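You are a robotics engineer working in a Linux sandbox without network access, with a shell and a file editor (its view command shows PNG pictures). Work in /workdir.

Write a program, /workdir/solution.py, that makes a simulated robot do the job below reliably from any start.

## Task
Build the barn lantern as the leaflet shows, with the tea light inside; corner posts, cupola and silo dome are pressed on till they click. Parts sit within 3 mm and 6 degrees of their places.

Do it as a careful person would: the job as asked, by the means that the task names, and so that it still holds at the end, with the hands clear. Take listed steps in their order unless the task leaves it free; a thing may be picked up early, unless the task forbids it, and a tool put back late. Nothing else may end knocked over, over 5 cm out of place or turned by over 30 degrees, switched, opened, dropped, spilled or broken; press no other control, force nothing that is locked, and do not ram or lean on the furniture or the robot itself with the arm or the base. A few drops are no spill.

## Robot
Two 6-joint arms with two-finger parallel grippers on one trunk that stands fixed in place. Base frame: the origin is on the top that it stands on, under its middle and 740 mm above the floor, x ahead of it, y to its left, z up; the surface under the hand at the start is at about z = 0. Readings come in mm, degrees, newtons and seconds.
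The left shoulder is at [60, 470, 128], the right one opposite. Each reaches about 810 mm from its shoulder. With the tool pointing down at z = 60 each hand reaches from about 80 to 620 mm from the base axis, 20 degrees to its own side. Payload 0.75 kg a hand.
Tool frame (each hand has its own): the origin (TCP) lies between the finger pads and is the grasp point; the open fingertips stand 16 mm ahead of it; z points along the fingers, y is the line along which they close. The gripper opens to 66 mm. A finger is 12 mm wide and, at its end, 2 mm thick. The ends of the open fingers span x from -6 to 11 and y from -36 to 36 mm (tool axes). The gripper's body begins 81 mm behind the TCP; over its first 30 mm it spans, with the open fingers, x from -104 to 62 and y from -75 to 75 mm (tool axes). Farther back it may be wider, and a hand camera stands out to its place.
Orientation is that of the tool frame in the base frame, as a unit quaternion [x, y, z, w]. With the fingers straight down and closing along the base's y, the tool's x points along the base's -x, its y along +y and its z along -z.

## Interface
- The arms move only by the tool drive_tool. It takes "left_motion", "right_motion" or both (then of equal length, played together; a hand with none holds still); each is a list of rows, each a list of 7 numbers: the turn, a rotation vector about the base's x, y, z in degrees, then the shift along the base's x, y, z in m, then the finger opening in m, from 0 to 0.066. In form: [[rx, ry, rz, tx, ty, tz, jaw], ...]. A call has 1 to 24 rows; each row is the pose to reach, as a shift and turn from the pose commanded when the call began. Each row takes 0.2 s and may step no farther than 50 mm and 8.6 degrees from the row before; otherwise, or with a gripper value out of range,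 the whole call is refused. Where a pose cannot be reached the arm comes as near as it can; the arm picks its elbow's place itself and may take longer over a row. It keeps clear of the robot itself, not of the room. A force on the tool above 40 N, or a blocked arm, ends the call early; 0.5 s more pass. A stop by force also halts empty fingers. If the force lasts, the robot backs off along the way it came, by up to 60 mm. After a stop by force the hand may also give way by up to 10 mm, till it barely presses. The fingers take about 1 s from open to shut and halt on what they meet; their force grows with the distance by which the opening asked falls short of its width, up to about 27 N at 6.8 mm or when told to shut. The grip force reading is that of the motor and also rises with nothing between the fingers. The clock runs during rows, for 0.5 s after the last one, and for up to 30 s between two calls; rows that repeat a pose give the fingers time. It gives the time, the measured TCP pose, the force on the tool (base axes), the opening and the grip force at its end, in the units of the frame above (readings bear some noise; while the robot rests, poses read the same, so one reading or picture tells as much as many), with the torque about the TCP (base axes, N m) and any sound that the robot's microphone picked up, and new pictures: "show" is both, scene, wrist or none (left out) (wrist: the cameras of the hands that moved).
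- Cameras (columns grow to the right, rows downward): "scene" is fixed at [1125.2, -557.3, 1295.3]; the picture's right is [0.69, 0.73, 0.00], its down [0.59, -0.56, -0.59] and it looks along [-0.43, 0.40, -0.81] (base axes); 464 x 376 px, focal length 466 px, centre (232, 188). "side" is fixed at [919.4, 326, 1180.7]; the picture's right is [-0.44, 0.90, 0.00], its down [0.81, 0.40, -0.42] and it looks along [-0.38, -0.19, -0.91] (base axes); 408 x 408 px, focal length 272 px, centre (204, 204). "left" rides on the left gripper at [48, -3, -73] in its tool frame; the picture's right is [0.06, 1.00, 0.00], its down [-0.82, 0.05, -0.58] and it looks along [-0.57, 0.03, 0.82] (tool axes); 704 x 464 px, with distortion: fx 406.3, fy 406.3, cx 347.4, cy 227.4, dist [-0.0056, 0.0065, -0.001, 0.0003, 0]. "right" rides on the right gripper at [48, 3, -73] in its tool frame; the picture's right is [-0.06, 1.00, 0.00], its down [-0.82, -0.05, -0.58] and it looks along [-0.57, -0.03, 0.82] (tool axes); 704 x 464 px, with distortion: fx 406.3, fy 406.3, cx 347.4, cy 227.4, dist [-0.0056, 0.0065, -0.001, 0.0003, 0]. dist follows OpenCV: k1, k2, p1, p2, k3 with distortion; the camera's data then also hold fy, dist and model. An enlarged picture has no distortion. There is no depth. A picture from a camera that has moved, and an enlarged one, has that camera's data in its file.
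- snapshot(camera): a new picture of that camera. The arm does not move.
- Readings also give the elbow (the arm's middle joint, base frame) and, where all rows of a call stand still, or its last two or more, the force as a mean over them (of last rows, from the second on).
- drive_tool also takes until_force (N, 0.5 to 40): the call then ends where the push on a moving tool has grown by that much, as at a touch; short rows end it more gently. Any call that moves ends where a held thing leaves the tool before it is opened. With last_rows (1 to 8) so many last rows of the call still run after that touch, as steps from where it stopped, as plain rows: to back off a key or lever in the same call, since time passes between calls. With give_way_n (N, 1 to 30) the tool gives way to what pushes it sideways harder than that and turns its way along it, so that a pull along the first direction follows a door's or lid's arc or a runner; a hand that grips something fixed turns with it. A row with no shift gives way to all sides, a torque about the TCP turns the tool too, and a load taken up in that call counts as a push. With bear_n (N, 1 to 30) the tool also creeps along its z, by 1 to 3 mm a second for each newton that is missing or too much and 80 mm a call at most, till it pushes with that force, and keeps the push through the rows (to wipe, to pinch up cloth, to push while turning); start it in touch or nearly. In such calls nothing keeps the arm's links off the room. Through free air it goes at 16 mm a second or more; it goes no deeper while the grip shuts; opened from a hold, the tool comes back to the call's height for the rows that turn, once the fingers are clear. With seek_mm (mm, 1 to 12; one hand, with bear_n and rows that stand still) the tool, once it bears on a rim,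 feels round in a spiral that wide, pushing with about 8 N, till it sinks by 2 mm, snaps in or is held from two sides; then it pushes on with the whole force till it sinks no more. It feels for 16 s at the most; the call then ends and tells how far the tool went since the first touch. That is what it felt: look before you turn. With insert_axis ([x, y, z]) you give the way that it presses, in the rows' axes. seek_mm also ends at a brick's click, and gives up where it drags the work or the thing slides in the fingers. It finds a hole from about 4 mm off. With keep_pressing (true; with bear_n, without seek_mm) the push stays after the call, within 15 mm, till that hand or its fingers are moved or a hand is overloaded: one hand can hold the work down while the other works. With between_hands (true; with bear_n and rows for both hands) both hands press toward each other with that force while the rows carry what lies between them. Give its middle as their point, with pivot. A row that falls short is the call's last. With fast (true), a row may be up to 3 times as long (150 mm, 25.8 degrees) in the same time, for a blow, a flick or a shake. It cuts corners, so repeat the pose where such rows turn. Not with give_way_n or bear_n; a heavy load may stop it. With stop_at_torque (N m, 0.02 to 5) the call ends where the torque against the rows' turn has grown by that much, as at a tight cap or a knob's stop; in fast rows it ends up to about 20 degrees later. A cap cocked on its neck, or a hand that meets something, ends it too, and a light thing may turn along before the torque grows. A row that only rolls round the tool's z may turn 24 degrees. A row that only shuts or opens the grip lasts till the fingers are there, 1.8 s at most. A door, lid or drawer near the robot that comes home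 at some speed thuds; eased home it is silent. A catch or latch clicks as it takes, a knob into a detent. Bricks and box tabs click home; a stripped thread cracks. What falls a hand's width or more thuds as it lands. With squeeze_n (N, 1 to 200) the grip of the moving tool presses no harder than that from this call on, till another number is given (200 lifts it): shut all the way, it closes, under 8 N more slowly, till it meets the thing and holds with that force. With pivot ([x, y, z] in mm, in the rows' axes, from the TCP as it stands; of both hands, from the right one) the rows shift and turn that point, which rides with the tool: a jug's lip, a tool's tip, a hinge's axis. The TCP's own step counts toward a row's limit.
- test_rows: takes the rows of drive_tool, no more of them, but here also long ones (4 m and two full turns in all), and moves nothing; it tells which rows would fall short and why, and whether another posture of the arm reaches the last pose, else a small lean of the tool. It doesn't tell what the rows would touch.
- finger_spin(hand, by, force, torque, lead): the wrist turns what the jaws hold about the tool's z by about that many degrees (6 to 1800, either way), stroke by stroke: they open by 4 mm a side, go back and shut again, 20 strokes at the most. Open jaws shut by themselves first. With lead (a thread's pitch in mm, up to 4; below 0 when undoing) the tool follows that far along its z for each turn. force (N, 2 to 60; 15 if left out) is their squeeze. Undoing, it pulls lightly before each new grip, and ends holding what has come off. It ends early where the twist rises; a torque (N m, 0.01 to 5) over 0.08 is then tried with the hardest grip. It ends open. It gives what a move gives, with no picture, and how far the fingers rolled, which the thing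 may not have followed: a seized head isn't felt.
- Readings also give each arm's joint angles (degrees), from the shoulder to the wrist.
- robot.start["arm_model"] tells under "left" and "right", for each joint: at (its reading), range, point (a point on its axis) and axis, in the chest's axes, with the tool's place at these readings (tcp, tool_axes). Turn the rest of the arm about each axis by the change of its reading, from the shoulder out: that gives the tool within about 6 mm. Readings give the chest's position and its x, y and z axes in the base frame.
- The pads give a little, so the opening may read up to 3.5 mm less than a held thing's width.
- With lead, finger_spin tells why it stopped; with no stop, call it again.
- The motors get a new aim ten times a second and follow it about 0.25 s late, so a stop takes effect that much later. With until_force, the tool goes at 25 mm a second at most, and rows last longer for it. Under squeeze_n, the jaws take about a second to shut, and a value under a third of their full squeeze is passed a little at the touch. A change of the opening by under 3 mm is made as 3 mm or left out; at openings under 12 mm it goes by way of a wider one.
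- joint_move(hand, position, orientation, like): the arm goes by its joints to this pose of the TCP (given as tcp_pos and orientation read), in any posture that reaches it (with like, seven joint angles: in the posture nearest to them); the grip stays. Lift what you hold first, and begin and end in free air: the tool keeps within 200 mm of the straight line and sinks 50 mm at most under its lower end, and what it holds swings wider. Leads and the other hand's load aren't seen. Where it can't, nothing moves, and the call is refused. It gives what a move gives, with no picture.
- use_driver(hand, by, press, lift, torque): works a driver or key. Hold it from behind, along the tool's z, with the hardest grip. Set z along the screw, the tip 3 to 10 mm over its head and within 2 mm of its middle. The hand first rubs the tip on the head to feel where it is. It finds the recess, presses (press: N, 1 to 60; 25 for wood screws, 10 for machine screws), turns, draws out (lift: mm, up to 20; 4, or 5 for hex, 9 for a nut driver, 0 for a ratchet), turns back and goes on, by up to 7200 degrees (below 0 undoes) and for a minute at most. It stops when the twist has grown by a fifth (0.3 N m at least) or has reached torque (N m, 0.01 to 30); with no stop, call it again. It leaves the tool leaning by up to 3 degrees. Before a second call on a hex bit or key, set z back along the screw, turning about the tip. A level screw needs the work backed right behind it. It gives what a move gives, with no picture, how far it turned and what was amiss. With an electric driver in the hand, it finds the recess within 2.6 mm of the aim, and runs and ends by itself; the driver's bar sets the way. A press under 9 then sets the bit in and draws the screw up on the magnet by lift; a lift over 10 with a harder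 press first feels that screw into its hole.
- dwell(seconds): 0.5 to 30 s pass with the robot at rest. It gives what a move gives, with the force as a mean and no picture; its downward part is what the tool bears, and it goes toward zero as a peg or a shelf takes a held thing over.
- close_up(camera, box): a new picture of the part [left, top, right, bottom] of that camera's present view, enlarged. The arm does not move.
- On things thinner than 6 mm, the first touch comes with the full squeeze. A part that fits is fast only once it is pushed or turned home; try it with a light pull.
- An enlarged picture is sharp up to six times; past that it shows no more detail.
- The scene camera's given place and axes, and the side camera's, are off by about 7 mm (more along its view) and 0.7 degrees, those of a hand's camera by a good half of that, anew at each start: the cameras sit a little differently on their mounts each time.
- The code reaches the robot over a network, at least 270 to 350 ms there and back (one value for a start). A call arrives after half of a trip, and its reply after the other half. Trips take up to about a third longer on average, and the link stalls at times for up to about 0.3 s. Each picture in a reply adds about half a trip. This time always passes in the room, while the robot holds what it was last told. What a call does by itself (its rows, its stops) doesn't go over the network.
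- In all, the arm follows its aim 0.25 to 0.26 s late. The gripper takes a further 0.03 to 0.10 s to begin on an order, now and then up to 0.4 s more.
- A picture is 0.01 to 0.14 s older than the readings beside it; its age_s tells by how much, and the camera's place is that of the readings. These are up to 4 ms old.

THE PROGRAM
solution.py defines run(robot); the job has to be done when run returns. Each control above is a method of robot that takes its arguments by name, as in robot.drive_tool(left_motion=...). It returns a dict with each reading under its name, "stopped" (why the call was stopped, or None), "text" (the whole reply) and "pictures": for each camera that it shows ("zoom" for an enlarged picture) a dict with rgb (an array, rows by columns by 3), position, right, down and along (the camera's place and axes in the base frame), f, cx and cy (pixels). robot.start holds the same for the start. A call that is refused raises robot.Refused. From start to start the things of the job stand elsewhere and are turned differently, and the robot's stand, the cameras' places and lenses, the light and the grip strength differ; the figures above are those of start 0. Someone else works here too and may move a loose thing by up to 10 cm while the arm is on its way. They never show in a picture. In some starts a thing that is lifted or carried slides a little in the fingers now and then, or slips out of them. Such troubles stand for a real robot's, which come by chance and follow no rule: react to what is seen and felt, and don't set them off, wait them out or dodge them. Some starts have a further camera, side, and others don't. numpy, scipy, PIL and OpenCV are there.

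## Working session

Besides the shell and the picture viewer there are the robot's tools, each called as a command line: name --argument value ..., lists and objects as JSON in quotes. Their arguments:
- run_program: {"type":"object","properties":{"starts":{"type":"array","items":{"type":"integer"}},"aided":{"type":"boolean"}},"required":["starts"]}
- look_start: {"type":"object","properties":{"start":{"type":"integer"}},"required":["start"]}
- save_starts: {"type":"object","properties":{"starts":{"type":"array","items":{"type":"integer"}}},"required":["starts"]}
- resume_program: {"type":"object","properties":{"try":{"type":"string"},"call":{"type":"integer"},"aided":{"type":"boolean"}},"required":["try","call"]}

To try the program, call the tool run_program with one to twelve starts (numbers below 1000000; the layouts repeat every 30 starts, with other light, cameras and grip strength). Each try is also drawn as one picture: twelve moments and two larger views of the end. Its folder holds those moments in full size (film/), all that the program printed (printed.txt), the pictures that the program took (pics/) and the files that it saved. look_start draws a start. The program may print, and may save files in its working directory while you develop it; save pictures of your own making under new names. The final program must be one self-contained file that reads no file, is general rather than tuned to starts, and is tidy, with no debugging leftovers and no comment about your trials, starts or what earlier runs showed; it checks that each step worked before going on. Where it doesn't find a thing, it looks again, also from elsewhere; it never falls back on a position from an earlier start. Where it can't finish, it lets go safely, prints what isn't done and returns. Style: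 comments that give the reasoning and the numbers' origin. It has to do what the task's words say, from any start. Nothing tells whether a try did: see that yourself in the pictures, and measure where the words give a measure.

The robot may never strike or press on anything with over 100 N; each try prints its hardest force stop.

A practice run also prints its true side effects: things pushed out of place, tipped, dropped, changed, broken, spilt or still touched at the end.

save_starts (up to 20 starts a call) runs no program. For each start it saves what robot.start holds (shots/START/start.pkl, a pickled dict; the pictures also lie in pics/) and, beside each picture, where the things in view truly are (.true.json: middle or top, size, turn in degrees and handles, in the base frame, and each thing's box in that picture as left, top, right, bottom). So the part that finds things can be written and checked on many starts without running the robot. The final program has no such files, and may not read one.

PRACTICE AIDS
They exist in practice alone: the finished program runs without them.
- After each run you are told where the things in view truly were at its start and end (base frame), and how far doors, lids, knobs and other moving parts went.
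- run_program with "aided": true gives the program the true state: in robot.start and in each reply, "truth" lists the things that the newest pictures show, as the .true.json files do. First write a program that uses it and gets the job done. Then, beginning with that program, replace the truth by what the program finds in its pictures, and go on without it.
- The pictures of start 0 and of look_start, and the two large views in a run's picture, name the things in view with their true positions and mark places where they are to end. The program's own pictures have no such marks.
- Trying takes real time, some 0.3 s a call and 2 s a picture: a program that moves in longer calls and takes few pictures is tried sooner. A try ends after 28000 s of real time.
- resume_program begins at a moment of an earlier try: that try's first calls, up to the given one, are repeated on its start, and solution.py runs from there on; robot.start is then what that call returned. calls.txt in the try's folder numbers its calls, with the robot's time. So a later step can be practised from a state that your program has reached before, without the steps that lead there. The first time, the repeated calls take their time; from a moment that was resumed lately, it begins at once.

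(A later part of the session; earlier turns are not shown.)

View /workdir/runs/002_start0/film.png

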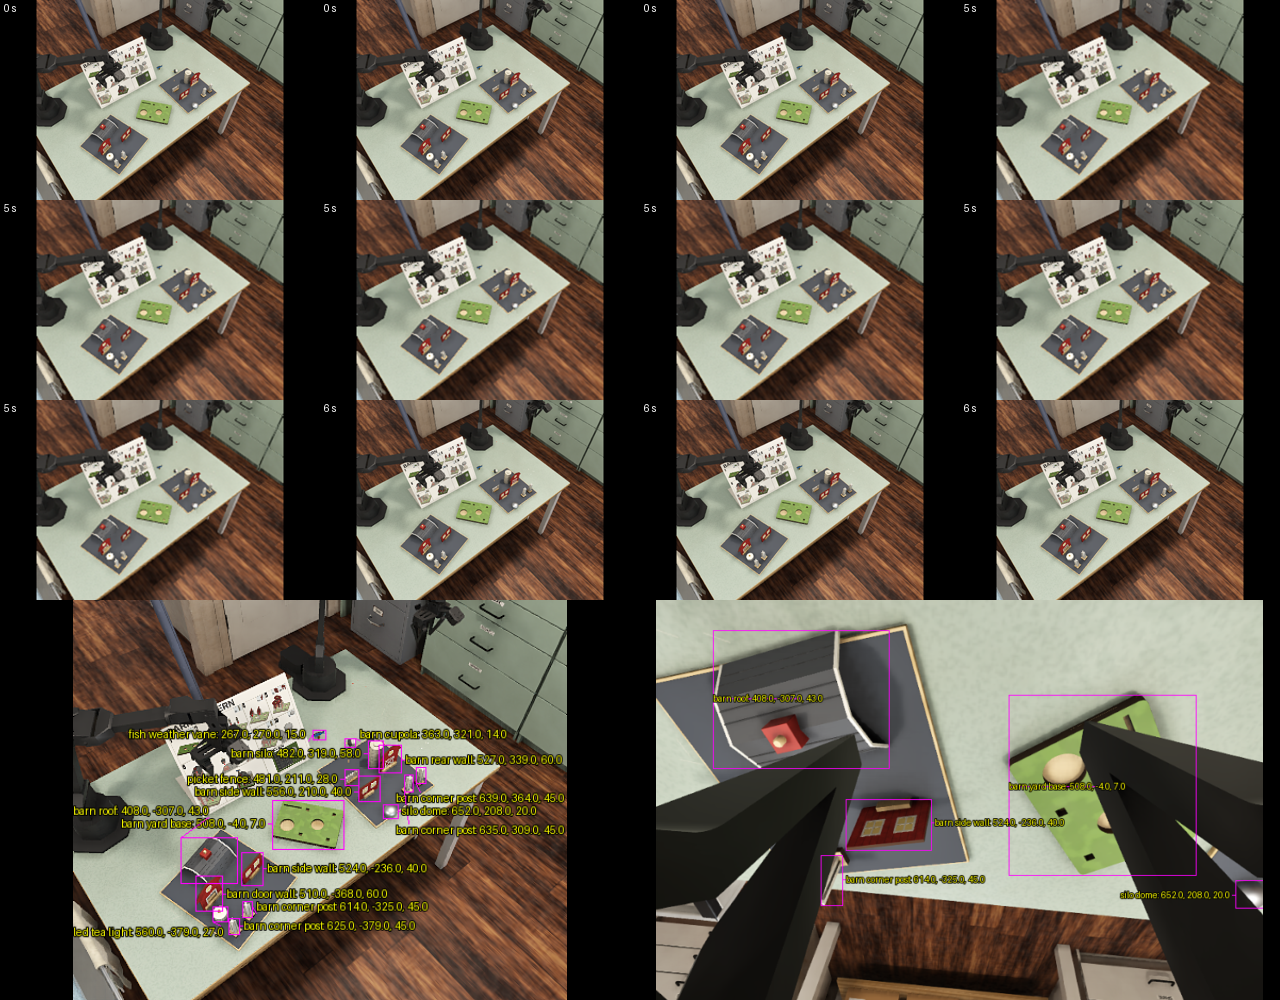

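View /workdir/runs/002_start0/pics/001_zoom.png

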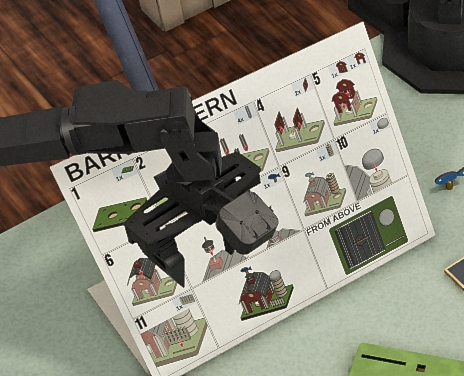

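View /workdir/runs/002_start0/pics/006_zoom.png

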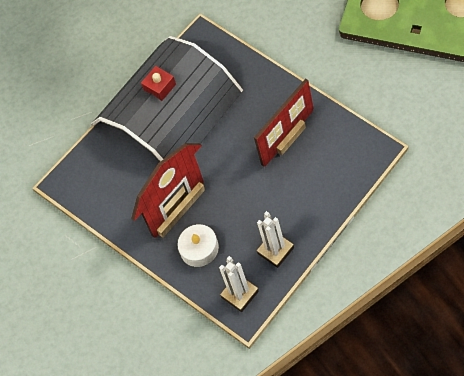

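View /workdir/runs/002_start0/pics/007_zoom.png

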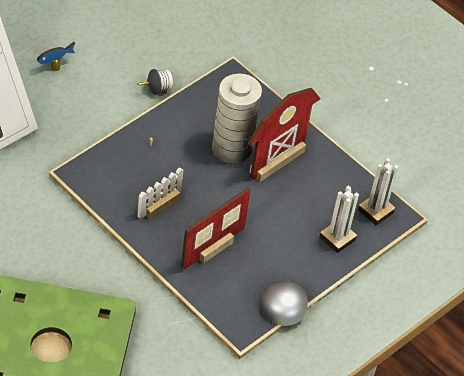

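View /workdir/runs/002_start0/pics/008_zoom.png

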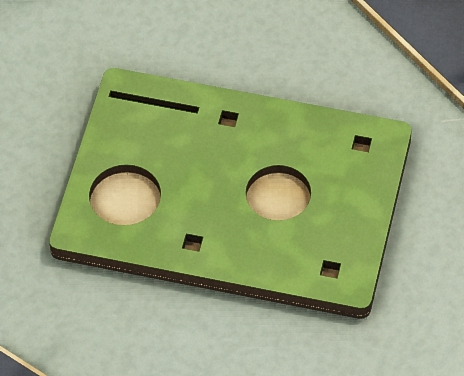

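```bash
cd /workdir; python3 -c "
import json,collections
rows=collections.defaultdict(list)
for s in range(20):
  d=json.load(open(f'shots/{s}/pics/000_scene.true.json'))
  for t in d['things']: rows[t['name']].append((s,t['centre'],t['size'],t['yaw'],t['tilt'],t['foot_top_z'],[k for k in t if k not in ('name','centre','size','yaw','tilt','foot_top_z','box')]))
for k,v in rows.items():
  print(k)
  for r in v: print('  ',*r)
"
cat > solution.py <<'E'
def run(robot):
    rows=[[0,0,0,0,-0.02*i,0.004*i,0.066] for i in range(1,21)]
    r=robot.drive_tool(right_motion=rows, show="both")
    print(r["text"])
    for box in ([80,60,220,200],[85,95,145,155],[120,80,180,140],[155,65,215,125],[100,130,160,190],[135,115,195,175],[165,100,225,160],[110,145,170,205]):
        robot.close_up(camera="scene", box=box)
    robot.close_up(camera="side", box=[165,90,265,200])
E
```

```text
barn yard base
   0 [508.0, -4.0, 7.0] [196.0, 136.0, 14.0] -146.0 0 [0.0, 15.0] []
   1 [533.0, -11.0, 7.0] [196.0, 136.0, 14.0] 94.0 0 [0.0, 15.0] []
   2 [467.0, 89.0, 7.0] [196.0, 136.0, 14.0] -103.0 0 [0.0, 15.0] []
   3 [534.0, 102.0, 7.0] [196.0, 136.0, 14.0] -157.0 0 [0.0, 15.0] []
   4 [544.0, -41.0, 7.0] [196.0, 136.0, 14.0] -114.0 0 [0.0, 15.0] []
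   5 [454.0, 66.0, 7.0] [196.0, 136.0, 14.0] -25.0 0 [0.0, 15.0] []
   6 [470.0, -111.0, 7.0] [196.0, 136.0, 14.0] -169.0 0 [0.0, 15.0] []
   7 [500.0, 10.0, 7.0] [196.0, 136.0, 14.0] -177.0 0 [0.0, 15.0] []
   8 [436.0, 150.0, 7.0] [196.0, 136.0, 14.0] -2.0 0 [0.0, 15.0] []
   9 [460.0, -55.0, 7.0] [196.0, 136.0, 14.0] 172.0 0 [0.0, 15.0] []
   10 [568.0, 6.0, 7.0] [196.0, 136.0, 14.0] -25.0 0 [0.0, 15.0] []
   11 [477.0, 26.0, 7.0] [196.0, 136.0, 14.0] -22.0 0 [0.0, 15.0] []
   12 [484.0, 27.0, 7.0] [196.0, 136.0, 14.0] 97.0 0 [0.0, 15.0] []
   13 [569.0, 92.0, 7.0] [196.0, 136.0, 14.0] 174.0 0 [0.0, 15.0] []
   14 [559.0, -57.0, 7.0] [196.0, 136.0, 14.0] -164.0 0 [0.0, 15.0] []
   15 [557.0, 171.0, 7.0] [196.0, 136.0, 14.0] -176.0 0 [0.0, 15.0] []
   16 [582.0, 93.0, 7.0] [196.0, 136.0, 14.0] -82.0 0 [0.0, 15.0] []
   17 [565.0, -60.0, 7.0] [196.0, 136.0, 14.0] 14.0 0 [0.0, 15.0] []
   18 [479.0, 117.0, 7.0] [196.0, 136.0, 14.0] -71.0 0 [0.0, 15.0] []
   19 [560.0, 88.0, 7.0] [196.0, 136.0, 14.0] -13.0 0 [0.0, 15.0] []
led tea light
   0 [560.0, -379.0, 27.0] [38.0, 38.0, 37.0] 129.0 0 [8.0, 45.0] []
   1 [685.0, -313.0, 23.0] [38.0, 38.0, 37.0] -44.0 19 [-3.0, 50.0] []
   2 [541.0, -277.0, 27.0] [38.0, 38.0, 37.0] -129.0 0 [8.0, 45.0] []
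   3 [613.0, -121.0, 27.0] [38.0, 38.0, 37.0] 135.0 0 [8.0, 45.0] []
   4 [543.0, -283.0, 27.0] [38.0, 38.0, 37.0] -9.0 0 [8.0, 45.0] []
   5 [556.0, -177.0, 27.0] [38.0, 38.0, 37.0] 88.0 0 [8.0, 45.0] []
   6 [413.0, -416.0, 27.0] [38.0, 38.0, 37.0] -69.0 0 [8.0, 45.0] []
   7 [612.0, -351.0, 27.0] [38.0, 38.0, 37.0] 87.0 0 [8.0, 45.0] []
   8 [571.0, -38.0, 27.0] [38.0, 38.0, 37.0] -28.0 0 [8.0, 45.0] []
   9 [542.0, -240.0, 27.0] [38.0, 38.0, 37.0] -147.0 0 [8.0, 45.0] []
   10 [438.0, -318.0, 27.0] [38.0, 38.0, 37.0] -41.0 0 [8.0, 45.0] []
   11 [574.0, -134.0, 27.0] [38.0, 38.0, 37.0] 23.0 0 [8.0, 45.0] []
   12 [635.0, -207.0, 27.0] [38.0, 38.0, 37.0] 67.0 0 [8.0, 45.0] []
   13 [475.0, -77.0, 23.0] [38.0, 38.0, 37.0] 6.0 20 [-1.0, 48.0] []
   14 [584.0, -231.0, 27.0] [38.0, 38.0, 37.0] -4.0 0 [8.0, 45.0] []
   15 [630.0, -62.0, 27.0] [38.0, 38.0, 37.0] 73.0 0 [8.0, 45.0] []
   16 [567.0, -204.0, 27.0] [38.0, 38.0, 37.0] -106.0 0 [8.0, 45.0] []
   17 [602.0, -361.0, 23.0] [38.0, 38.0, 37.0] -133.0 18 [-3.0, 49.0] []
   18 [608.0, -96.0, 27.0] [38.0, 38.0, 37.0] -147.0 0 [8.0, 45.0] []
   19 [629.0, -149.0, 27.0] [38.0, 38.0, 37.0] -90.0 0 [8.0, 45.0] []
barn side wall
   0 [524.0, -236.0, 40.0] [83.0, 4.0, 64.0] 102.0 0 [8.0, 72.0] []
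   0 [556.0, 210.0, 40.0] [83.0, 4.0, 64.0] 85.0 0 [8.0, 72.0] []
   1 [561.0, -219.0, 40.0] [83.0, 4.0, 64.0] 91.0 0 [8.0, 72.0] []
   1 [548.0, 195.0, 40.0] [83.0, 4.0, 64.0] 93.0 0 [8.0, 72.0] []
   2 [517.0, -151.0, 40.0] [83.0, 4.0, 64.0] 90.0 0 [8.0, 72.0] []
   2 [558.0, 292.0, 40.0] [83.0, 4.0, 64.0] 83.0 0 [8.0, 72.0] []
   3 [525.0, -128.0, 40.0] [83.0, 4.0, 64.0] 99.0 0 [8.0, 72.0] []
   3 [483.0, 282.0, 40.0] [83.0, 4.0, 64.0] 96.0 0 [8.0, 72.0] []
   4 [467.0, -253.0, 40.0] [83.0, 4.0, 64.0] 96.0 0 [8.0, 72.0] []
   4 [530.0, 171.0, 40.0] [83.0, 4.0, 64.0] 84.0 0 [8.0, 72.0] []
   5 [507.0, -169.0, 40.0] [83.0, 4.0, 64.0] 102.0 0 [8.0, 72.0] []
   5 [511.0, 274.0, 40.0] [83.0, 4.0, 64.0] 88.0 0 [8.0, 72.0] []
   6 [411.0, -321.0, 40.0] [83.0, 4.0, 64.0] 87.0 0 [8.0, 72.0] []
   6 [543.0, 93.0, 40.0] [83.0, 4.0, 64.0] 75.0 0 [8.0, 72.0] []
   7 [571.0, -207.0, 40.0] [83.0, 4.0, 64.0] 105.0 0 [8.0, 72.0] []
   7 [516.0, 237.0, 40.0] [83.0, 4.0, 64.0] 94.0 0 [8.0, 72.0] []
   8 [533.0, -65.0, 40.0] [83.0, 4.0, 64.0] 93.0 0 [8.0, 72.0] []
   8 [472.0, 358.0, 40.0] [83.0, 4.0, 64.0] 100.0 0 [8.0, 72.0] []
   9 [468.0, -228.0, 40.0] [83.0, 4.0, 64.0] 84.0 0 [8.0, 72.0] []
   9 [551.0, 177.0, 40.0] [83.0, 4.0, 64.0] 80.0 0 [8.0, 72.0] []
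   10 [543.0, -175.0, 40.0] [83.0, 4.0, 64.0] 83.0 0 [8.0, 72.0] []
   10 [584.0, 212.0, 40.0] [83.0, 4.0, 64.0] 81.0 0 [8.0, 72.0] []
   11 [516.0, -184.0, 40.0] [83.0, 4.0, 64.0] 80.0 0 [8.0, 72.0] []
   11 [557.0, 207.0, 40.0] [83.0, 4.0, 64.0] 84.0 0 [8.0, 72.0] []
   12 [535.0, -165.0, 40.0] [83.0, 4.0, 64.0] 92.0 0 [8.0, 72.0] []
   12 [504.0, 224.0, 40.0] [83.0, 4.0, 64.0] 92.0 0 [8.0, 72.0] []
   13 [576.0, -137.0, 40.0] [83.0, 4.0, 64.0] 100.0 0 [8.0, 72.0] []
   13 [535.0, 272.0, 40.0] [83.0, 4.0, 64.0] 95.0 0 [8.0, 72.0] []
   14 [488.0, -265.0, 40.0] [83.0, 4.0, 64.0] 84.0 0 [8.0, 72.0] []
   14 [579.0, 142.0, 40.0] [83.0, 4.0, 64.0] 84.0 0 [8.0, 72.0] []
   15 [536.0, -71.0, 40.0] [83.0, 4.0, 64.0] 111.0 0 [8.0, 72.0] []
   15 [506.0, 361.0, 40.0] [83.0, 4.0, 64.0] 96.0 0 [8.0, 72.0] []
   16 [541.0, -113.0, 40.0] [83.0, 4.0, 64.0] 100.0 0 [8.0, 72.0] []
   16 [527.0, 288.0, 40.0] [83.0, 4.0, 64.0] 94.0 0 [8.0, 72.0] []
   17 [493.0, -245.0, 40.0] [83.0, 4.0, 64.0] 83.0 0 [8.0, 72.0] []
   17 [563.0, 174.0, 40.0] [83.0, 4.0, 64.0] 81.0 0 [8.0, 72.0] []
   18 [500.0, -79.0, 40.0] [83.0, 4.0, 64.0] 96.0 0 [8.0, 72.0] []
   18 [475.0, 341.0, 40.0] [83.0, 4.0, 64.0] 92.0 0 [8.0, 72.0] []
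   19 [564.0, -113.0, 40.0] [83.0, 4.0, 64.0] 99.0 0 [8.0, 72.0] []
   19 [523.0, 279.0, 40.0] [83.0, 4.0, 64.0] 96.0 0 [8.0, 72.0] []
barn door wall
   0 [510.0, -368.0, 60.0] [98.0, 4.0, 104.0] 102.0 0 [8.0, 112.0] []
   1 [523.0, -346.0, 60.0] [98.0, 4.0, 104.0] 91.0 0 [8.0, 112.0] []
   2 [477.0, -278.0, 60.0] [98.0, 4.0, 104.0] 90.0 0 [8.0, 112.0] []
   3 [504.0, -260.0, 60.0] [98.0, 4.0, 104.0] 99.0 0 [8.0, 112.0] []
   4 [442.0, -384.0, 60.0] [98.0, 4.0, 104.0] 96.0 0 [8.0, 112.0] []
   5 [495.0, -301.0, 60.0] [98.0, 4.0, 104.0] 102.0 0 [8.0, 112.0] []
   6 [365.0, -446.0, 60.0] [98.0, 4.0, 104.0] 87.0 0 [8.0, 112.0] []
   7 [564.0, -340.0, 60.0] [98.0, 4.0, 104.0] 105.0 0 [8.0, 112.0] []
   8 [499.0, -194.0, 60.0] [98.0, 4.0, 104.0] 93.0 0 [8.0, 112.0] []
   9 [414.0, -350.0, 60.0] [98.0, 4.0, 104.0] 84.0 0 [8.0, 112.0] []
   10 [488.0, -297.0, 60.0] [98.0, 4.0, 104.0] 83.0 0 [8.0, 112.0] []
   11 [455.0, -303.0, 60.0] [98.0, 4.0, 104.0] 80.0 0 [8.0, 112.0] []
   12 [500.0, -294.0, 60.0] [98.0, 4.0, 104.0] 92.0 0 [8.0, 112.0] []
   13 [560.0, -269.0, 60.0] [98.0, 4.0, 104.0] 100.0 0 [8.0, 112.0] []
   14 [436.0, -388.0, 60.0] [98.0, 4.0, 104.0] 84.0 0 [8.0, 112.0] []
   15 [544.0, -203.0, 60.0] [98.0, 4.0, 104.0] 111.0 0 [8.0, 112.0] []
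   16 [524.0, -245.0, 60.0] [98.0, 4.0, 104.0] 100.0 0 [8.0, 112.0] []
   17 [437.0, -366.0, 60.0] [98.0, 4.0, 104.0] 83.0 0 [8.0, 112.0] []
   18 [474.0, -209.0, 60.0] [98.0, 4.0, 104.0] 96.0 0 [8.0, 112.0] []
   19 [545.0, -245.0, 60.0] [98.0, 4.0, 104.0] 99.0 0 [8.0, 112.0] []
barn rear wall
   0 [527.0, 339.0, 60.0] [98.0, 4.0, 104.0] 85.0 0 [8.0, 112.0] []
   1 [501.0, 319.0, 60.0] [98.0, 4.0, 104.0] 93.0 0 [8.0, 112.0] []
   2 [533.0, 423.0, 60.0] [98.0, 4.0, 104.0] 83.0 0 [8.0, 112.0] []
   3 [431.0, 404.0, 60.0] [98.0, 4.0, 104.0] 96.0 0 [8.0, 112.0] []
   4 [505.0, 302.0, 60.0] [98.0, 4.0, 104.0] 84.0 0 [8.0, 112.0] []
   5 [474.0, 402.0, 60.0] [98.0, 4.0, 104.0] 88.0 0 [8.0, 112.0] []
   6 [537.0, 226.0, 60.0] [98.0, 4.0, 104.0] 75.0 0 [8.0, 112.0] []
   7 [466.0, 360.0, 60.0] [98.0, 4.0, 104.0] 94.0 0 [8.0, 112.0] []
   8 [411.0, 476.0, 60.0] [98.0, 4.0, 104.0] 100.0 0 [8.0, 112.0] []
   9 [533.0, 309.0, 60.0] [98.0, 4.0, 104.0] 80.0 0 [8.0, 112.0] []
   10 [565.0, 344.0, 60.0] [98.0, 4.0, 104.0] 81.0 0 [8.0, 112.0] []
   11 [532.0, 337.0, 60.0] [98.0, 4.0, 104.0] 84.0 0 [8.0, 112.0] []
   12 [459.0, 350.0, 60.0] [98.0, 4.0, 104.0] 92.0 0 [8.0, 112.0] []
   13 [484.0, 395.0, 60.0] [98.0, 4.0, 104.0] 95.0 0 [8.0, 112.0] []
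   14 [553.0, 273.0, 60.0] [98.0, 4.0, 104.0] 84.0 0 [8.0, 112.0] []
   15 [453.0, 483.0, 60.0] [98.0, 4.0, 104.0] 96.0 0 [8.0, 112.0] []
   16 [479.0, 412.0, 60.0] [98.0, 4.0, 104.0] 94.0 0 [8.0, 112.0] []
   17 [544.0, 306.0, 60.0] [98.0, 4.0, 104.0] 81.0 0 [8.0, 112.0] []
   18 [430.0, 466.0, 60.0] [98.0, 4.0, 104.0] 92.0 0 [8.0, 112.0] []
   19 [469.0, 401.0, 60.0] [98.0, 4.0, 104.0] 96.0 0 [8.0, 112.0] []
barn roof
   0 [408.0, -307.0, 43.0] [113.0, 118.0, 69.0] 15.0 0 [8.0, 77.0] []
   1 [448.0, -241.0, 43.0] [113.0, 118.0, 69.0] 91.0 0 [8.0, 77.0] []
   2 [406.0, -135.0, 43.0] [113.0, 118.0, 69.0] -31.0 0 [8.0, 77.0] []
   3 [416.0, -165.0, 43.0] [113.0, 118.0, 69.0] 99.0 0 [8.0, 77.0] []
   4 [369.0, -256.0, 43.0] [113.0, 118.0, 69.0] -92.0 0 [8.0, 77.0] []
   5 [383.0, -176.0, 43.0] [113.0, 118.0, 69.0] 118.0 0 [8.0, 77.0] []
   6 [313.0, -296.0, 43.0] [113.0, 118.0, 69.0] -83.0 0 [8.0, 77.0] []
   7 [466.0, -255.0, 43.0] [113.0, 118.0, 69.0] 105.0 0 [8.0, 77.0] []
   8 [421.0, -91.0, 43.0] [113.0, 118.0, 69.0] 93.0 0 [8.0, 77.0] []
   9 [321.0, -367.0, 38.0] [113.0, 118.0, 69.0] 88.0 4 [0.0, 77.0] []
   10 [428.0, -182.0, 43.0] [113.0, 118.0, 69.0] 83.0 0 [8.0, 77.0] []
   11 [401.0, -185.0, 43.0] [113.0, 118.0, 69.0] 80.0 0 [8.0, 77.0] []
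   12 [423.0, -189.0, 43.0] [113.0, 118.0, 69.0] 92.0 0 [8.0, 77.0] []
   13 [469.0, -177.0, 43.0] [113.0, 118.0, 69.0] 100.0 0 [8.0, 77.0] []
   14 [334.0, -384.0, 43.0] [113.0, 118.0, 69.0] -134.0 0 [8.0, 77.0] []
   15 [424.0, -89.0, 38.0] [113.0, 118.0, 69.0] 114.0 4 [0.0, 77.0] []
   16 [441.0, -231.0, 43.0] [113.0, 118.0, 69.0] 4.0 0 [8.0, 77.0] []
   17 [378.0, -251.0, 43.0] [113.0, 118.0, 69.0] 83.0 0 [8.0, 77.0] []
   18 [390.0, -111.0, 43.0] [113.0, 118.0, 69.0] 96.0 0 [8.0, 77.0] []
   19 [451.0, -193.0, 43.0] [113.0, 118.0, 69.0] 6.0 0 [8.0, 77.0] []
fish weather vane
   0 [267.0, 270.0, 15.0] [45.0, 10.0, 30.0] 72.0 0 [0.0, 30.0] []
   1 [368.0, 97.0, 15.0] [45.0, 10.0, 30.0] 151.0 0 [0.0, 30.0] []
   2 [413.0, 272.0, 23.0] [45.0, 10.0, 30.0] 158.0 0 [8.0, 38.0] []
   3 [265.0, 309.0, 15.0] [45.0, 10.0, 30.0] -5.0 0 [0.0, 30.0] []
   4 [353.0, 109.0, 15.0] [45.0, 10.0, 30.0] 162.0 0 [0.0, 30.0] []
   5 [317.0, 254.0, 15.0] [45.0, 10.0, 30.0] -88.0 0 [0.0, 30.0] []
   6 [336.0, 65.0, 4.0] [45.0, 10.0, 30.0] 124.0 99 [-3.0, 12.0] []
   7 [269.0, 316.0, 15.0] [45.0, 10.0, 30.0] -12.0 0 [0.0, 30.0] []
   8 [282.0, 331.0, 15.0] [45.0, 10.0, 30.0] -16.0 0 [0.0, 30.0] []
   9 [353.0, 318.0, 15.0] [45.0, 10.0, 30.0] 164.0 0 [0.0, 30.0] []
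   10 [310.0, 309.0, 15.0] [45.0, 10.0, 30.0] -35.0 0 [0.0, 30.0] []
   11 [415.0, 178.0, 23.0] [45.0, 10.0, 30.0] 11.0 0 [8.0, 38.0] []
   13 [287.0, 348.0, 15.0] [45.0, 10.0, 30.0] 70.0 0 [0.0, 30.0] []
   14 [432.0, 97.0, 23.0] [45.0, 10.0, 30.0] -3.0 0 [8.0, 38.0] []
   15 [277.0, 436.0, 15.0] [45.0, 10.0, 30.0] 174.0 0 [0.0, 30.0] []
   16 [310.0, 376.0, 4.0] [45.0, 10.0, 30.0] -95.0 99 [-3.0, 12.0] []
   17 [422.0, 156.0, 23.0] [45.0, 10.0, 30.0] 83.0 0 [8.0, 38.0] []
   18 [252.0, 458.0, 15.0] [45.0, 10.0, 30.0] 155.0 0 [0.0, 30.0] []
   19 [356.0, 195.0, 23.0] [45.0, 10.0, 30.0] -96.0 0 [8.0, 38.0] []
barn silo
   0 [482.0, 319.0, 58.0] [42.0, 42.0, 99.0] -81.0 0 [8.0, 107.0] []
   1 [446.0, 293.0, 58.0] [42.0, 42.0, 99.0] -18.0 0 [8.0, 107.0] []
   2 [586.0, 447.0, 58.0] [42.0, 42.0, 99.0] 169.0 0 [8.0, 107.0] []
   3 [362.0, 414.0, 58.0] [42.0, 42.0, 99.0] 71.0 0 [8.0, 107.0] []
   4 [427.0, 376.0, 58.0] [42.0, 42.0, 99.0] -105.0 0 [8.0, 107.0] []
   5 [404.0, 463.0, 58.0] [42.0, 42.0, 99.0] 22.0 0 [8.0, 107.0] []
   6 [448.0, 222.0, 58.0] [42.0, 42.0, 99.0] -110.0 0 [8.0, 107.0] []
   7 [384.0, 320.0, 58.0] [42.0, 42.0, 99.0] -5.0 0 [8.0, 107.0] []
   8 [352.0, 486.0, 58.0] [42.0, 42.0, 99.0] 48.0 0 [8.0, 107.0] []
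   9 [417.0, 388.0, 58.0] [42.0, 42.0, 99.0] 80.0 0 [8.0, 107.0] []
   10 [510.0, 395.0, 58.0] [42.0, 42.0, 99.0] 107.0 0 [8.0, 107.0] []
   11 [433.0, 340.0, 58.0] [42.0, 42.0, 99.0] -112.0 0 [8.0, 107.0] []
   12 [527.0, 376.0, 58.0] [42.0, 42.0, 99.0] 92.0 0 [8.0, 107.0] []
   13 [387.0, 363.0, 58.0] [42.0, 42.0, 99.0] -96.0 0 [8.0, 107.0] []
   14 [490.0, 331.0, 58.0] [42.0, 42.0, 99.0] -177.0 0 [8.0, 107.0] []
   15 [369.0, 493.0, 58.0] [42.0, 42.0, 99.0] 63.0 0 [8.0, 107.0] []
   16 [441.0, 548.0, 21.0] [42.0, 42.0, 99.0] 2.0 90 [-9.0, 51.0] []
   17 [588.0, 264.0, 58.0] [42.0, 42.0, 99.0] -39.0 0 [8.0, 107.0] []
   18 [509.0, 405.0, 58.0] [42.0, 42.0, 99.0] 3.0 0 [8.0, 107.0] []
   19 [409.0, 446.0, 58.0] [42.0, 42.0, 99.0] 73.0 0 [8.0, 107.0] []
picket fence
   0 [481.0, 211.0, 28.0] [56.0, 4.0, 39.0] 85.0 0 [8.0, 47.0] []
   1 [473.0, 186.0, 28.0] [56.0, 4.0, 39.0] 93.0 0 [8.0, 47.0] []
   2 [483.0, 296.0, 28.0] [56.0, 4.0, 39.0] 83.0 0 [8.0, 47.0] []
   3 [409.0, 269.0, 28.0] [56.0, 4.0, 39.0] 96.0 0 [8.0, 47.0] []
   4 [455.0, 175.0, 28.0] [56.0, 4.0, 39.0] 84.0 0 [8.0, 47.0] []
   5 [436.0, 271.0, 28.0] [56.0, 4.0, 39.0] 88.0 0 [8.0, 47.0] []
   6 [470.0, 107.0, 28.0] [56.0, 4.0, 39.0] 75.0 0 [8.0, 47.0] []
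   7 [441.0, 226.0, 28.0] [56.0, 4.0, 39.0] 94.0 0 [8.0, 47.0] []
   8 [399.0, 340.0, 28.0] [56.0, 4.0, 39.0] 100.0 0 [8.0, 47.0] []
   9 [476.0, 186.0, 28.0] [56.0, 4.0, 39.0] 80.0 0 [8.0, 47.0] []
   10 [510.0, 220.0, 28.0] [56.0, 4.0, 39.0] 81.0 0 [8.0, 47.0] []
   11 [482.0, 210.0, 28.0] [56.0, 4.0, 39.0] 84.0 0 [8.0, 47.0] []
   12 [429.0, 216.0, 28.0] [56.0, 4.0, 39.0] 92.0 0 [8.0, 47.0] []
   13 [460.0, 261.0, 28.0] [56.0, 4.0, 39.0] 95.0 0 [8.0, 47.0] []
   14 [504.0, 145.0, 28.0] [56.0, 4.0, 39.0] 84.0 0 [8.0, 47.0] []
   15 [432.0, 348.0, 28.0] [56.0, 4.0, 39.0] 96.0 0 [8.0, 47.0] []
   16 [453.0, 278.0, 28.0] [56.0, 4.0, 39.0] 94.0 0 [8.0, 47.0] []
   17 [489.0, 181.0, 28.0] [56.0, 4.0, 39.0] 81.0 0 [8.0, 47.0] []
   18 [400.0, 333.0, 28.0] [56.0, 4.0, 39.0] 92.0 0 [8.0, 47.0] []
   19 [449.0, 266.0, 28.0] [56.0, 4.0, 39.0] 96.0 0 [8.0, 47.0] []
barn corner post
   0 [625.0, -379.0, 45.0] [14.0, 14.0, 73.0] 102.0 0 [9.0, 81.0] []
   0 [639.0, 364.0, 45.0] [14.0, 14.0, 73.0] 85.0 0 [9.0, 81.0] []
   0 [614.0, -325.0, 45.0] [14.0, 14.0, 73.0] 102.0 0 [9.0, 81.0] []
   0 [635.0, 309.0, 45.0] [14.0, 14.0, 73.0] 85.0 0 [9.0, 81.0] []
   1 [634.0, -377.0, 45.0] [14.0, 14.0, 73.0] 91.0 0 [9.0, 81.0] []
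   1 [609.0, 358.0, 45.0] [14.0, 14.0, 73.0] 93.0 0 [9.0, 81.0] []
   1 [633.0, -322.0, 45.0] [14.0, 14.0, 73.0] 91.0 0 [9.0, 81.0] []
   1 [612.0, 303.0, 45.0] [14.0, 14.0, 73.0] 93.0 0 [9.0, 81.0] []
   2 [587.0, -311.0, 45.0] [14.0, 14.0, 73.0] 90.0 0 [9.0, 81.0] []
   2 [646.0, 443.0, 45.0] [14.0, 14.0, 73.0] 83.0 0 [9.0, 81.0] []
   2 [587.0, -256.0, 45.0] [14.0, 14.0, 73.0] 90.0 0 [9.0, 81.0] []
   2 [640.0, 388.0, 45.0] [14.0, 14.0, 73.0] 83.0 0 [9.0, 81.0] []
   3 [618.0, -276.0, 45.0] [14.0, 14.0, 73.0] 99.0 0 [9.0, 81.0] []
   3 [537.0, 448.0, 45.0] [14.0, 14.0, 73.0] 96.0 0 [9.0, 81.0] []
   3 [610.0, -222.0, 45.0] [14.0, 14.0, 73.0] 99.0 0 [9.0, 81.0] []
   3 [542.0, 393.0, 45.0] [14.0, 14.0, 73.0] 96.0 0 [9.0, 81.0] []
   4 [555.0, -404.0, 45.0] [14.0, 14.0, 73.0] 96.0 0 [9.0, 81.0] []
   4 [618.0, 322.0, 45.0] [14.0, 14.0, 73.0] 84.0 0 [9.0, 81.0] []
   4 [548.0, -350.0, 45.0] [14.0, 14.0, 73.0] 96.0 0 [9.0, 81.0] []
   4 [612.0, 267.0, 45.0] [14.0, 14.0, 73.0] 84.0 0 [9.0, 81.0] []
   5 [610.0, -310.0, 45.0] [14.0, 14.0, 73.0] 102.0 0 [9.0, 81.0] []
   5 [585.0, 432.0, 45.0] [14.0, 14.0, 73.0] 88.0 0 [9.0, 81.0] []
   5 [598.0, -256.0, 45.0] [14.0, 14.0, 73.0] 102.0 0 [9.0, 81.0] []
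   5 [583.0, 377.0, 45.0] [14.0, 14.0, 73.0] 88.0 0 [9.0, 81.0] []
   6 [474.0, -484.0, 45.0] [14.0, 14.0, 73.0] 87.0 0 [9.0, 81.0] []
   6 [652.0, 229.0, 45.0] [14.0, 14.0, 73.0] 75.0 0 [9.0, 81.0] []
   6 [476.0, -429.0, 45.0] [14.0, 14.0, 73.0] 87.0 0 [9.0, 81.0] []
   6 [638.0, 176.0, 45.0] [14.0, 14.0, 73.0] 75.0 0 [9.0, 81.0] []
   7 [679.0, -344.0, 45.0] [14.0, 14.0, 73.0] 105.0 0 [9.0, 81.0] []
   7 [573.0, 401.0, 45.0] [14.0, 14.0, 73.0] 94.0 0 [9.0, 81.0] []
   7 [665.0, -291.0, 45.0] [14.0, 14.0, 73.0] 105.0 0 [9.0, 81.0] []
   7 [577.0, 347.0, 45.0] [14.0, 14.0, 73.0] 94.0 0 [9.0, 81.0] []
   8 [611.0, -221.0, 45.0] [14.0, 14.0, 73.0] 93.0 0 [9.0, 81.0] []
   8 [513.0, 527.0, 45.0] [14.0, 14.0, 73.0] 100.0 0 [9.0, 81.0] []
   8 [608.0, -167.0, 45.0] [14.0, 14.0, 73.0] 93.0 0 [9.0, 81.0] []
   8 [523.0, 473.0, 45.0] [14.0, 14.0, 73.0] 100.0 0 [9.0, 81.0] []
   9 [520.0, -394.0, 45.0] [14.0, 14.0, 73.0] 84.0 0 [9.0, 81.0] []
   9 [648.0, 323.0, 45.0] [14.0, 14.0, 73.0] 80.0 0 [9.0, 81.0] []
   9 [526.0, -339.0, 45.0] [14.0, 14.0, 73.0] 84.0 0 [9.0, 81.0] []
   9 [638.0, 269.0, 45.0] [14.0, 14.0, 73.0] 80.0 0 [9.0, 81.0] []
   10 [594.0, -342.0, 45.0] [14.0, 14.0, 73.0] 83.0 0 [9.0, 81.0] []
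   10 [679.0, 359.0, 45.0] [14.0, 14.0, 73.0] 81.0 0 [9.0, 81.0] []
   10 [600.0, -288.0, 45.0] [14.0, 14.0, 73.0] 83.0 0 [9.0, 81.0] []
   10 [670.0, 305.0, 45.0] [14.0, 14.0, 73.0] 81.0 0 [9.0, 81.0] []
   11 [558.0, -354.0, 45.0] [14.0, 14.0, 73.0] 80.0 0 [9.0, 81.0] []
   11 [645.0, 358.0, 45.0] [14.0, 14.0, 73.0] 84.0 0 [9.0, 81.0] []
   11 [567.0, -299.0, 45.0] [14.0, 14.0, 73.0] 80.0 0 [9.0, 81.0] []
   11 [639.0, 303.0, 45.0] [14.0, 14.0, 73.0] 84.0 0 [9.0, 81.0] []
   12 [611.0, -323.0, 45.0] [14.0, 14.0, 73.0] 92.0 0 [9.0, 81.0] []
   12 [568.0, 386.0, 45.0] [14.0, 14.0, 73.0] 92.0 0 [9.0, 81.0] []
   12 [609.0, -268.0, 45.0] [14.0, 14.0, 73.0] 92.0 0 [9.0, 81.0] []
   12 [570.0, 331.0, 45.0] [14.0, 14.0, 73.0] 92.0 0 [9.0, 81.0] []
   13 [674.0, -282.0, 45.0] [14.0, 14.0, 73.0] 100.0 0 [9.0, 81.0] []
   13 [591.0, 437.0, 45.0] [14.0, 14.0, 73.0] 95.0 0 [9.0, 81.0] []
   13 [664.0, -228.0, 45.0] [14.0, 14.0, 73.0] 100.0 0 [9.0, 81.0] []
   13 [596.0, 383.0, 45.0] [14.0, 14.0, 73.0] 95.0 0 [9.0, 81.0] []
   14 [542.0, -431.0, 45.0] [14.0, 14.0, 73.0] 84.0 0 [9.0, 81.0] []
   14 [666.0, 294.0, 45.0] [14.0, 14.0, 73.0] 84.0 0 [9.0, 81.0] []
   14 [547.0, -377.0, 45.0] [14.0, 14.0, 73.0] 84.0 0 [9.0, 81.0] []
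   14 [660.0, 239.0, 45.0] [14.0, 14.0, 73.0] 84.0 0 [9.0, 81.0] []
   15 [658.0, -196.0, 45.0] [14.0, 14.0, 73.0] 111.0 0 [9.0, 81.0] []
   15 [559.0, 527.0, 45.0] [14.0, 14.0, 73.0] 96.0 0 [9.0, 81.0] []
   15 [639.0, -144.0, 45.0] [14.0, 14.0, 73.0] 111.0 0 [9.0, 81.0] []
   15 [565.0, 473.0, 45.0] [14.0, 14.0, 73.0] 96.0 0 [9.0, 81.0] []
   16 [638.0, -259.0, 45.0] [14.0, 14.0, 73.0] 100.0 0 [9.0, 81.0] []
   16 [587.0, 452.0, 45.0] [14.0, 14.0, 73.0] 94.0 0 [9.0, 81.0] []
   16 [628.0, -204.0, 45.0] [14.0, 14.0, 73.0] 100.0 0 [9.0, 81.0] []
   16 [591.0, 397.0, 45.0] [14.0, 14.0, 73.0] 94.0 0 [9.0, 81.0] []
   17 [542.0, -413.0, 45.0] [14.0, 14.0, 73.0] 83.0 0 [9.0, 81.0] []
   17 [658.0, 321.0, 45.0] [14.0, 14.0, 73.0] 81.0 0 [9.0, 81.0] []
   17 [549.0, -358.0, 45.0] [14.0, 14.0, 73.0] 83.0 0 [9.0, 81.0] []
   17 [649.0, 267.0, 45.0] [14.0, 14.0, 73.0] 81.0 0 [9.0, 81.0] []
   18 [587.0, -230.0, 45.0] [14.0, 14.0, 73.0] 96.0 0 [9.0, 81.0] []
   18 [538.0, 504.0, 45.0] [14.0, 14.0, 73.0] 92.0 0 [9.0, 81.0] []
   18 [581.0, -175.0, 45.0] [14.0, 14.0, 73.0] 96.0 0 [9.0, 81.0] []
   18 [541.0, 449.0, 45.0] [14.0, 14.0, 73.0] 92.0 0 [9.0, 81.0] []
   19 [658.0, -260.0, 45.0] [14.0, 14.0, 73.0] 99.0 0 [9.0, 81.0] []
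   19 [574.0, 446.0, 45.0] [14.0, 14.0, 73.0] 96.0 0 [9.0, 81.0] []
   19 [650.0, -205.0, 45.0] [14.0, 14.0, 73.0] 99.0 0 [9.0, 81.0] []
   19 [580.0, 391.0, 45.0] [14.0, 14.0, 73.0] 96.0 0 [9.0, 81.0] []
barn cupola
   0 [363.0, 321.0, 14.0] [28.0, 28.0, 37.0] 133.0 78 [-7.0, 36.0] []
   1 [344.0, 289.0, 14.0] [28.0, 28.0, 37.0] -73.0 78 [-9.0, 37.0] []
   2 [364.0, 324.0, 14.0] [28.0, 28.0, 37.0] 173.0 77 [-7.0, 36.0] []
   3 [320.0, 181.0, 14.0] [28.0, 28.0, 37.0] -130.0 77 [-7.0, 36.0] []
   4 [362.0, 207.0, 22.0] [28.0, 28.0, 37.0] 116.0 75 [4.0, 41.0] []
   5 [293.0, 363.0, 14.0] [28.0, 28.0, 37.0] -34.0 77 [-7.0, 36.0] []
   6 [347.0, 171.0, 14.0] [28.0, 28.0, 37.0] 20.0 77 [-9.0, 38.0] []
   7 [345.0, 253.0, 22.0] [28.0, 28.0, 37.0] -16.0 79 [5.0, 40.0] []
   8 [286.0, 286.0, 14.0] [28.0, 28.0, 37.0] 152.0 79 [-8.0, 36.0] []
   9 [390.0, 173.0, 22.0] [28.0, 28.0, 37.0] 35.0 79 [5.0, 40.0] []
   11 [354.0, 265.0, 14.0] [28.0, 28.0, 37.0] -162.0 77 [-7.0, 36.0] []
   12 [332.0, 248.0, 22.0] [28.0, 28.0, 37.0] -7.0 79 [5.0, 40.0] []
   13 [351.0, 225.0, 14.0] [28.0, 28.0, 37.0] 98.0 77 [-7.0, 36.0] []
   14 [350.0, 250.0, 14.0] [28.0, 28.0, 37.0] -62.0 77 [-7.0, 36.0] []
   15 [340.0, 324.0, 22.0] [28.0, 28.0, 37.0] 9.0 79 [5.0, 40.0] []
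   16 [393.0, 307.0, 22.0] [28.0, 28.0, 37.0] -107.0 77 [1.0, 44.0] []
   17 [376.0, 231.0, 14.0] [28.0, 28.0, 37.0] 56.0 77 [-7.0, 36.0] []
   18 [270.0, 333.0, 14.0] [28.0, 28.0, 37.0] -6.0 77 [-3.0, 32.0] []
   19 [329.0, 246.0, 14.0] [28.0, 28.0, 37.0] -118.0 77 [-7.0, 36.0] []
silo dome
   0 [652.0, 208.0, 20.0] [45.0, 43.0, 23.0] -89.0 0 [8.0, 31.0] []
   1 [667.0, 149.0, 18.0] [45.0, 43.0, 23.0] -118.0 19 [-3.0, 38.0] []
   2 [659.0, 319.0, 20.0] [45.0, 43.0, 23.0] -125.0 0 [8.0, 31.0] []
   3 [532.0, 271.0, 20.0] [45.0, 43.0, 23.0] -116.0 0 [8.0, 31.0] []
   4 [629.0, 185.0, 20.0] [45.0, 43.0, 23.0] -93.0 0 [8.0, 31.0] []
   5 [623.0, 226.0, 19.0] [45.0, 43.0, 23.0] 132.0 21 [-3.0, 41.0] []
   6 [646.0, 20.0, 18.0] [45.0, 43.0, 23.0] -123.0 17 [-1.0, 37.0] []
   7 [628.0, 180.0, 18.0] [45.0, 43.0, 23.0] 170.0 17 [-2.0, 37.0] []
   8 [576.0, 299.0, 17.0] [45.0, 43.0, 23.0] -25.0 16 [-2.0, 36.0] []
   9 [665.0, 135.0, 17.0] [45.0, 43.0, 23.0] 150.0 16 [-2.0, 36.0] []
   10 [672.0, 171.0, 20.0] [45.0, 43.0, 23.0] -40.0 0 [8.0, 31.0] []
   11 [657.0, 193.0, 20.0] [45.0, 43.0, 23.0] 14.0 0 [8.0, 31.0] []
   12 [621.0, 204.0, 18.0] [45.0, 43.0, 23.0] -53.0 19 [-3.0, 39.0] []
   13 [652.0, 330.0, 17.0] [45.0, 43.0, 23.0] 120.0 15 [-2.0, 36.0] []
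   14 [647.0, 164.0, 20.0] [45.0, 43.0, 23.0] 63.0 0 [8.0, 31.0] []
   15 [606.0, 367.0, 20.0] [45.0, 43.0, 23.0] 71.0 0 [8.0, 31.0] []
   16 [624.0, 332.0, 20.0] [45.0, 43.0, 23.0] -143.0 0 [8.0, 31.0] []
   17 [645.0, 170.0, 20.0] [45.0, 43.0, 23.0] 121.0 0 [8.0, 31.0] []
   18 [591.0, 286.0, 18.0] [45.0, 43.0, 23.0] 123.0 17 [-2.0, 37.0] []
   19 [581.0, 312.0, 20.0] [45.0, 43.0, 23.0] 76.0 0 [8.0, 31.0] []
barn lantern leaflet
   10 [216.0, 34.0, 133.0] [420.0, 193.0, 265.0] 77.0 0 [0.0, 265.0] []
   12 [170.0, 29.0, 133.0] [420.0, 193.0, 265.0] 95.0 0 [0.0, 265.0] []
```

run_program --starts '[0]' --aided true

```text
start 0: the program ran to its end; ended at 10 s after 10 calls; force stops 0; side effects: none; picture: runs/003_start0/film.png
truly, at the start (base frame, mm): barn yard base middle [508.0, -4.0, 7.0], turned -146.0 degrees; led tea light middle [560.0, -379.0, 27.0], turned 129.0 degrees; barn side wall middle [524.0, -236.0, 40.0], turned 102.0 degrees; barn side wall middle [556.0, 210.0, 40.0], turned 85.0 degrees; barn door wall middle [510.0, -368.0, 60.0], turned 102.0 degrees; barn rear wall middle [527.0, 339.0, 60.0], turned 85.0 degrees; barn roof middle [408.0, -307.0, 43.0], turned 15.0 degrees; fish weather vane middle [267.0, 270.0, 15.0], turned 72.0 degrees; barn silo middle [482.0, 319.0, 58.0], turned -81.0 degrees; picket fence middle [481.0, 211.0, 28.0], turned 85.0 degrees; barn corner post middle [625.0, -379.0, 45.0], turned 102.0 degrees; barn corner post middle [639.0, 364.0, 45.0], turned 85.0 degrees; barn corner post middle [614.0, -325.0, 45.0], turned 102.0 degrees; barn corner post middle [635.0, 309.0, 45.0], turned 85.0 degrees; barn cupola middle [363.0, 321.0, 14.0], turned 133.0 degrees; silo dome middle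 [652.0, 208.0, 20.0], turned -89.0 degrees
truly, at the end (base frame, mm): barn yard base middle [508.0, -4.0, 7.0], turned -146.0 degrees; led tea light middle [560.0, -379.0, 27.0], turned 129.0 degrees; barn side wall middle [524.0, -236.0, 40.0], turned 102.0 degrees; barn side wall middle [556.0, 210.0, 40.0], turned 85.0 degrees; barn door wall middle [510.0, -368.0, 60.0], turned 102.0 degrees; barn rear wall middle [527.0, 339.0, 60.0], turned 85.0 degrees; barn roof middle [408.0, -307.0, 43.0], turned 15.0 degrees; fish weather vane middle [267.0, 270.0, 15.0], turned 72.0 degrees; barn silo middle [482.0, 319.0, 58.0], turned -81.0 degrees; picket fence middle [481.0, 211.0, 28.0], turned 85.0 degrees; barn corner post middle [625.0, -379.0, 45.0], turned 102.0 degrees; barn corner post middle [639.0, 364.0, 45.0], turned 85.0 degrees; barn corner post middle [614.0, -325.0, 45.0], turned 102.0 degrees; barn corner post middle [635.0, 309.0, 45.0], turned 85.0 degrees; barn cupola middle [363.0, 321.0, 14.0], turned 133.0 degrees; silo dome middle [652.0, 208.0, 20.0], turned -89.0 degrees
clock: 4.7
left_tcp_pos: [326.2, 716.7, 235.4]
left_orientation: [-0.002, 1.0, -0.01, -0.012]
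left_contact_force: [-4.0, -3.0, -3.5]
left_moment: [-0.01, -0.12, -0.04]
left_finger_gap: 66.0
left_grasp_force: 0.0
left_joint angles: [-42.8, 1.9, 0.0, 86.4, -0.2, 93.6, -42.6]
left_elbow: [111.0, 517.0, 426.1]
right_tcp_pos: [316.4, -550.8, 322.0]
right_orientation: [-0.002, 1.0, 0.005, -0.007]
right_contact_force: [-4.9, 3.0, -5.9]
right_moment: [0.04, -0.14, -0.13]
right_finger_gap: 66.0
right_grasp_force: 0.0
right_joint angles: [-17.7, -13.9, 0.0, 86.8, 0.3, 108.1, -18.0]
right_elbow: [46.0, -466.1, 433.9]
right joints allow a turn about the tool's z of: [190.0, -150.0]
chest position: [-0.2, 0.1, 128.1]
chest axes: [[1.0, 0.0, 0.0], [0.0, 1.0, 0.0], [0.0, 0.0, 1.0]]
```

```bash
cd /workdir; mkdir -p tmp; cat > mont.py <<'E'
import sys, cv2, numpy as np
def mont(files,out,cols=2,scale=1.0):
    ims=[cv2.imread(f) if isinstance(f,str) else f for f in files]
    ims=[cv2.resize(i,None,fx=scale,fy=scale,interpolation=cv2.INTER_CUBIC if scale>1 else cv2.INTER_AREA) for i in ims]
    h=max(i.shape[0] for i in ims); w=max(i.shape[1] for i in ims)
    rows=(len(ims)+cols-1)//cols
    M=np.zeros((rows*h,cols*w,3),np.uint8)
    for k,i in enumerate(ims):
        M[(k//cols)*h:(k//cols)*h+i.shape[0],(k%cols)*w:(k%cols)*w+i.shape[1]]=i
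    cv2.imwrite(out,M)
if __name__=="__main__":
    mont(sys.argv[4:],sys.argv[1],int(sys.argv[2]),float(sys.argv[3]))
E
ls runs/003_start0/pics; python3 mont.py tmp/a.png 1 2.5 runs/003_start0/pics/002_zoom.png; python3 mont.py tmp/b.png 3 1.3 runs/003_start0/pics/00[3-8]_zoom.png
```

```text
000_left.json
000_left.png
000_right.json
000_right.png
000_scene.json
000_scene.png
000_side.json
000_side.png
001_right.json
001_right.png
001_scene.json
001_scene.png
002_zoom.json
002_zoom.png
003_zoom.json
003_zoom.png
004_zoom.json
004_zoom.png
005_zoom.json
005_zoom.png
006_zoom.json
006_zoom.png
007_zoom.json
007_zoom.png
008_zoom.json
008_zoom.png
009_zoom.json
009_zoom.png
010_zoom.json
010_zoom.png
```

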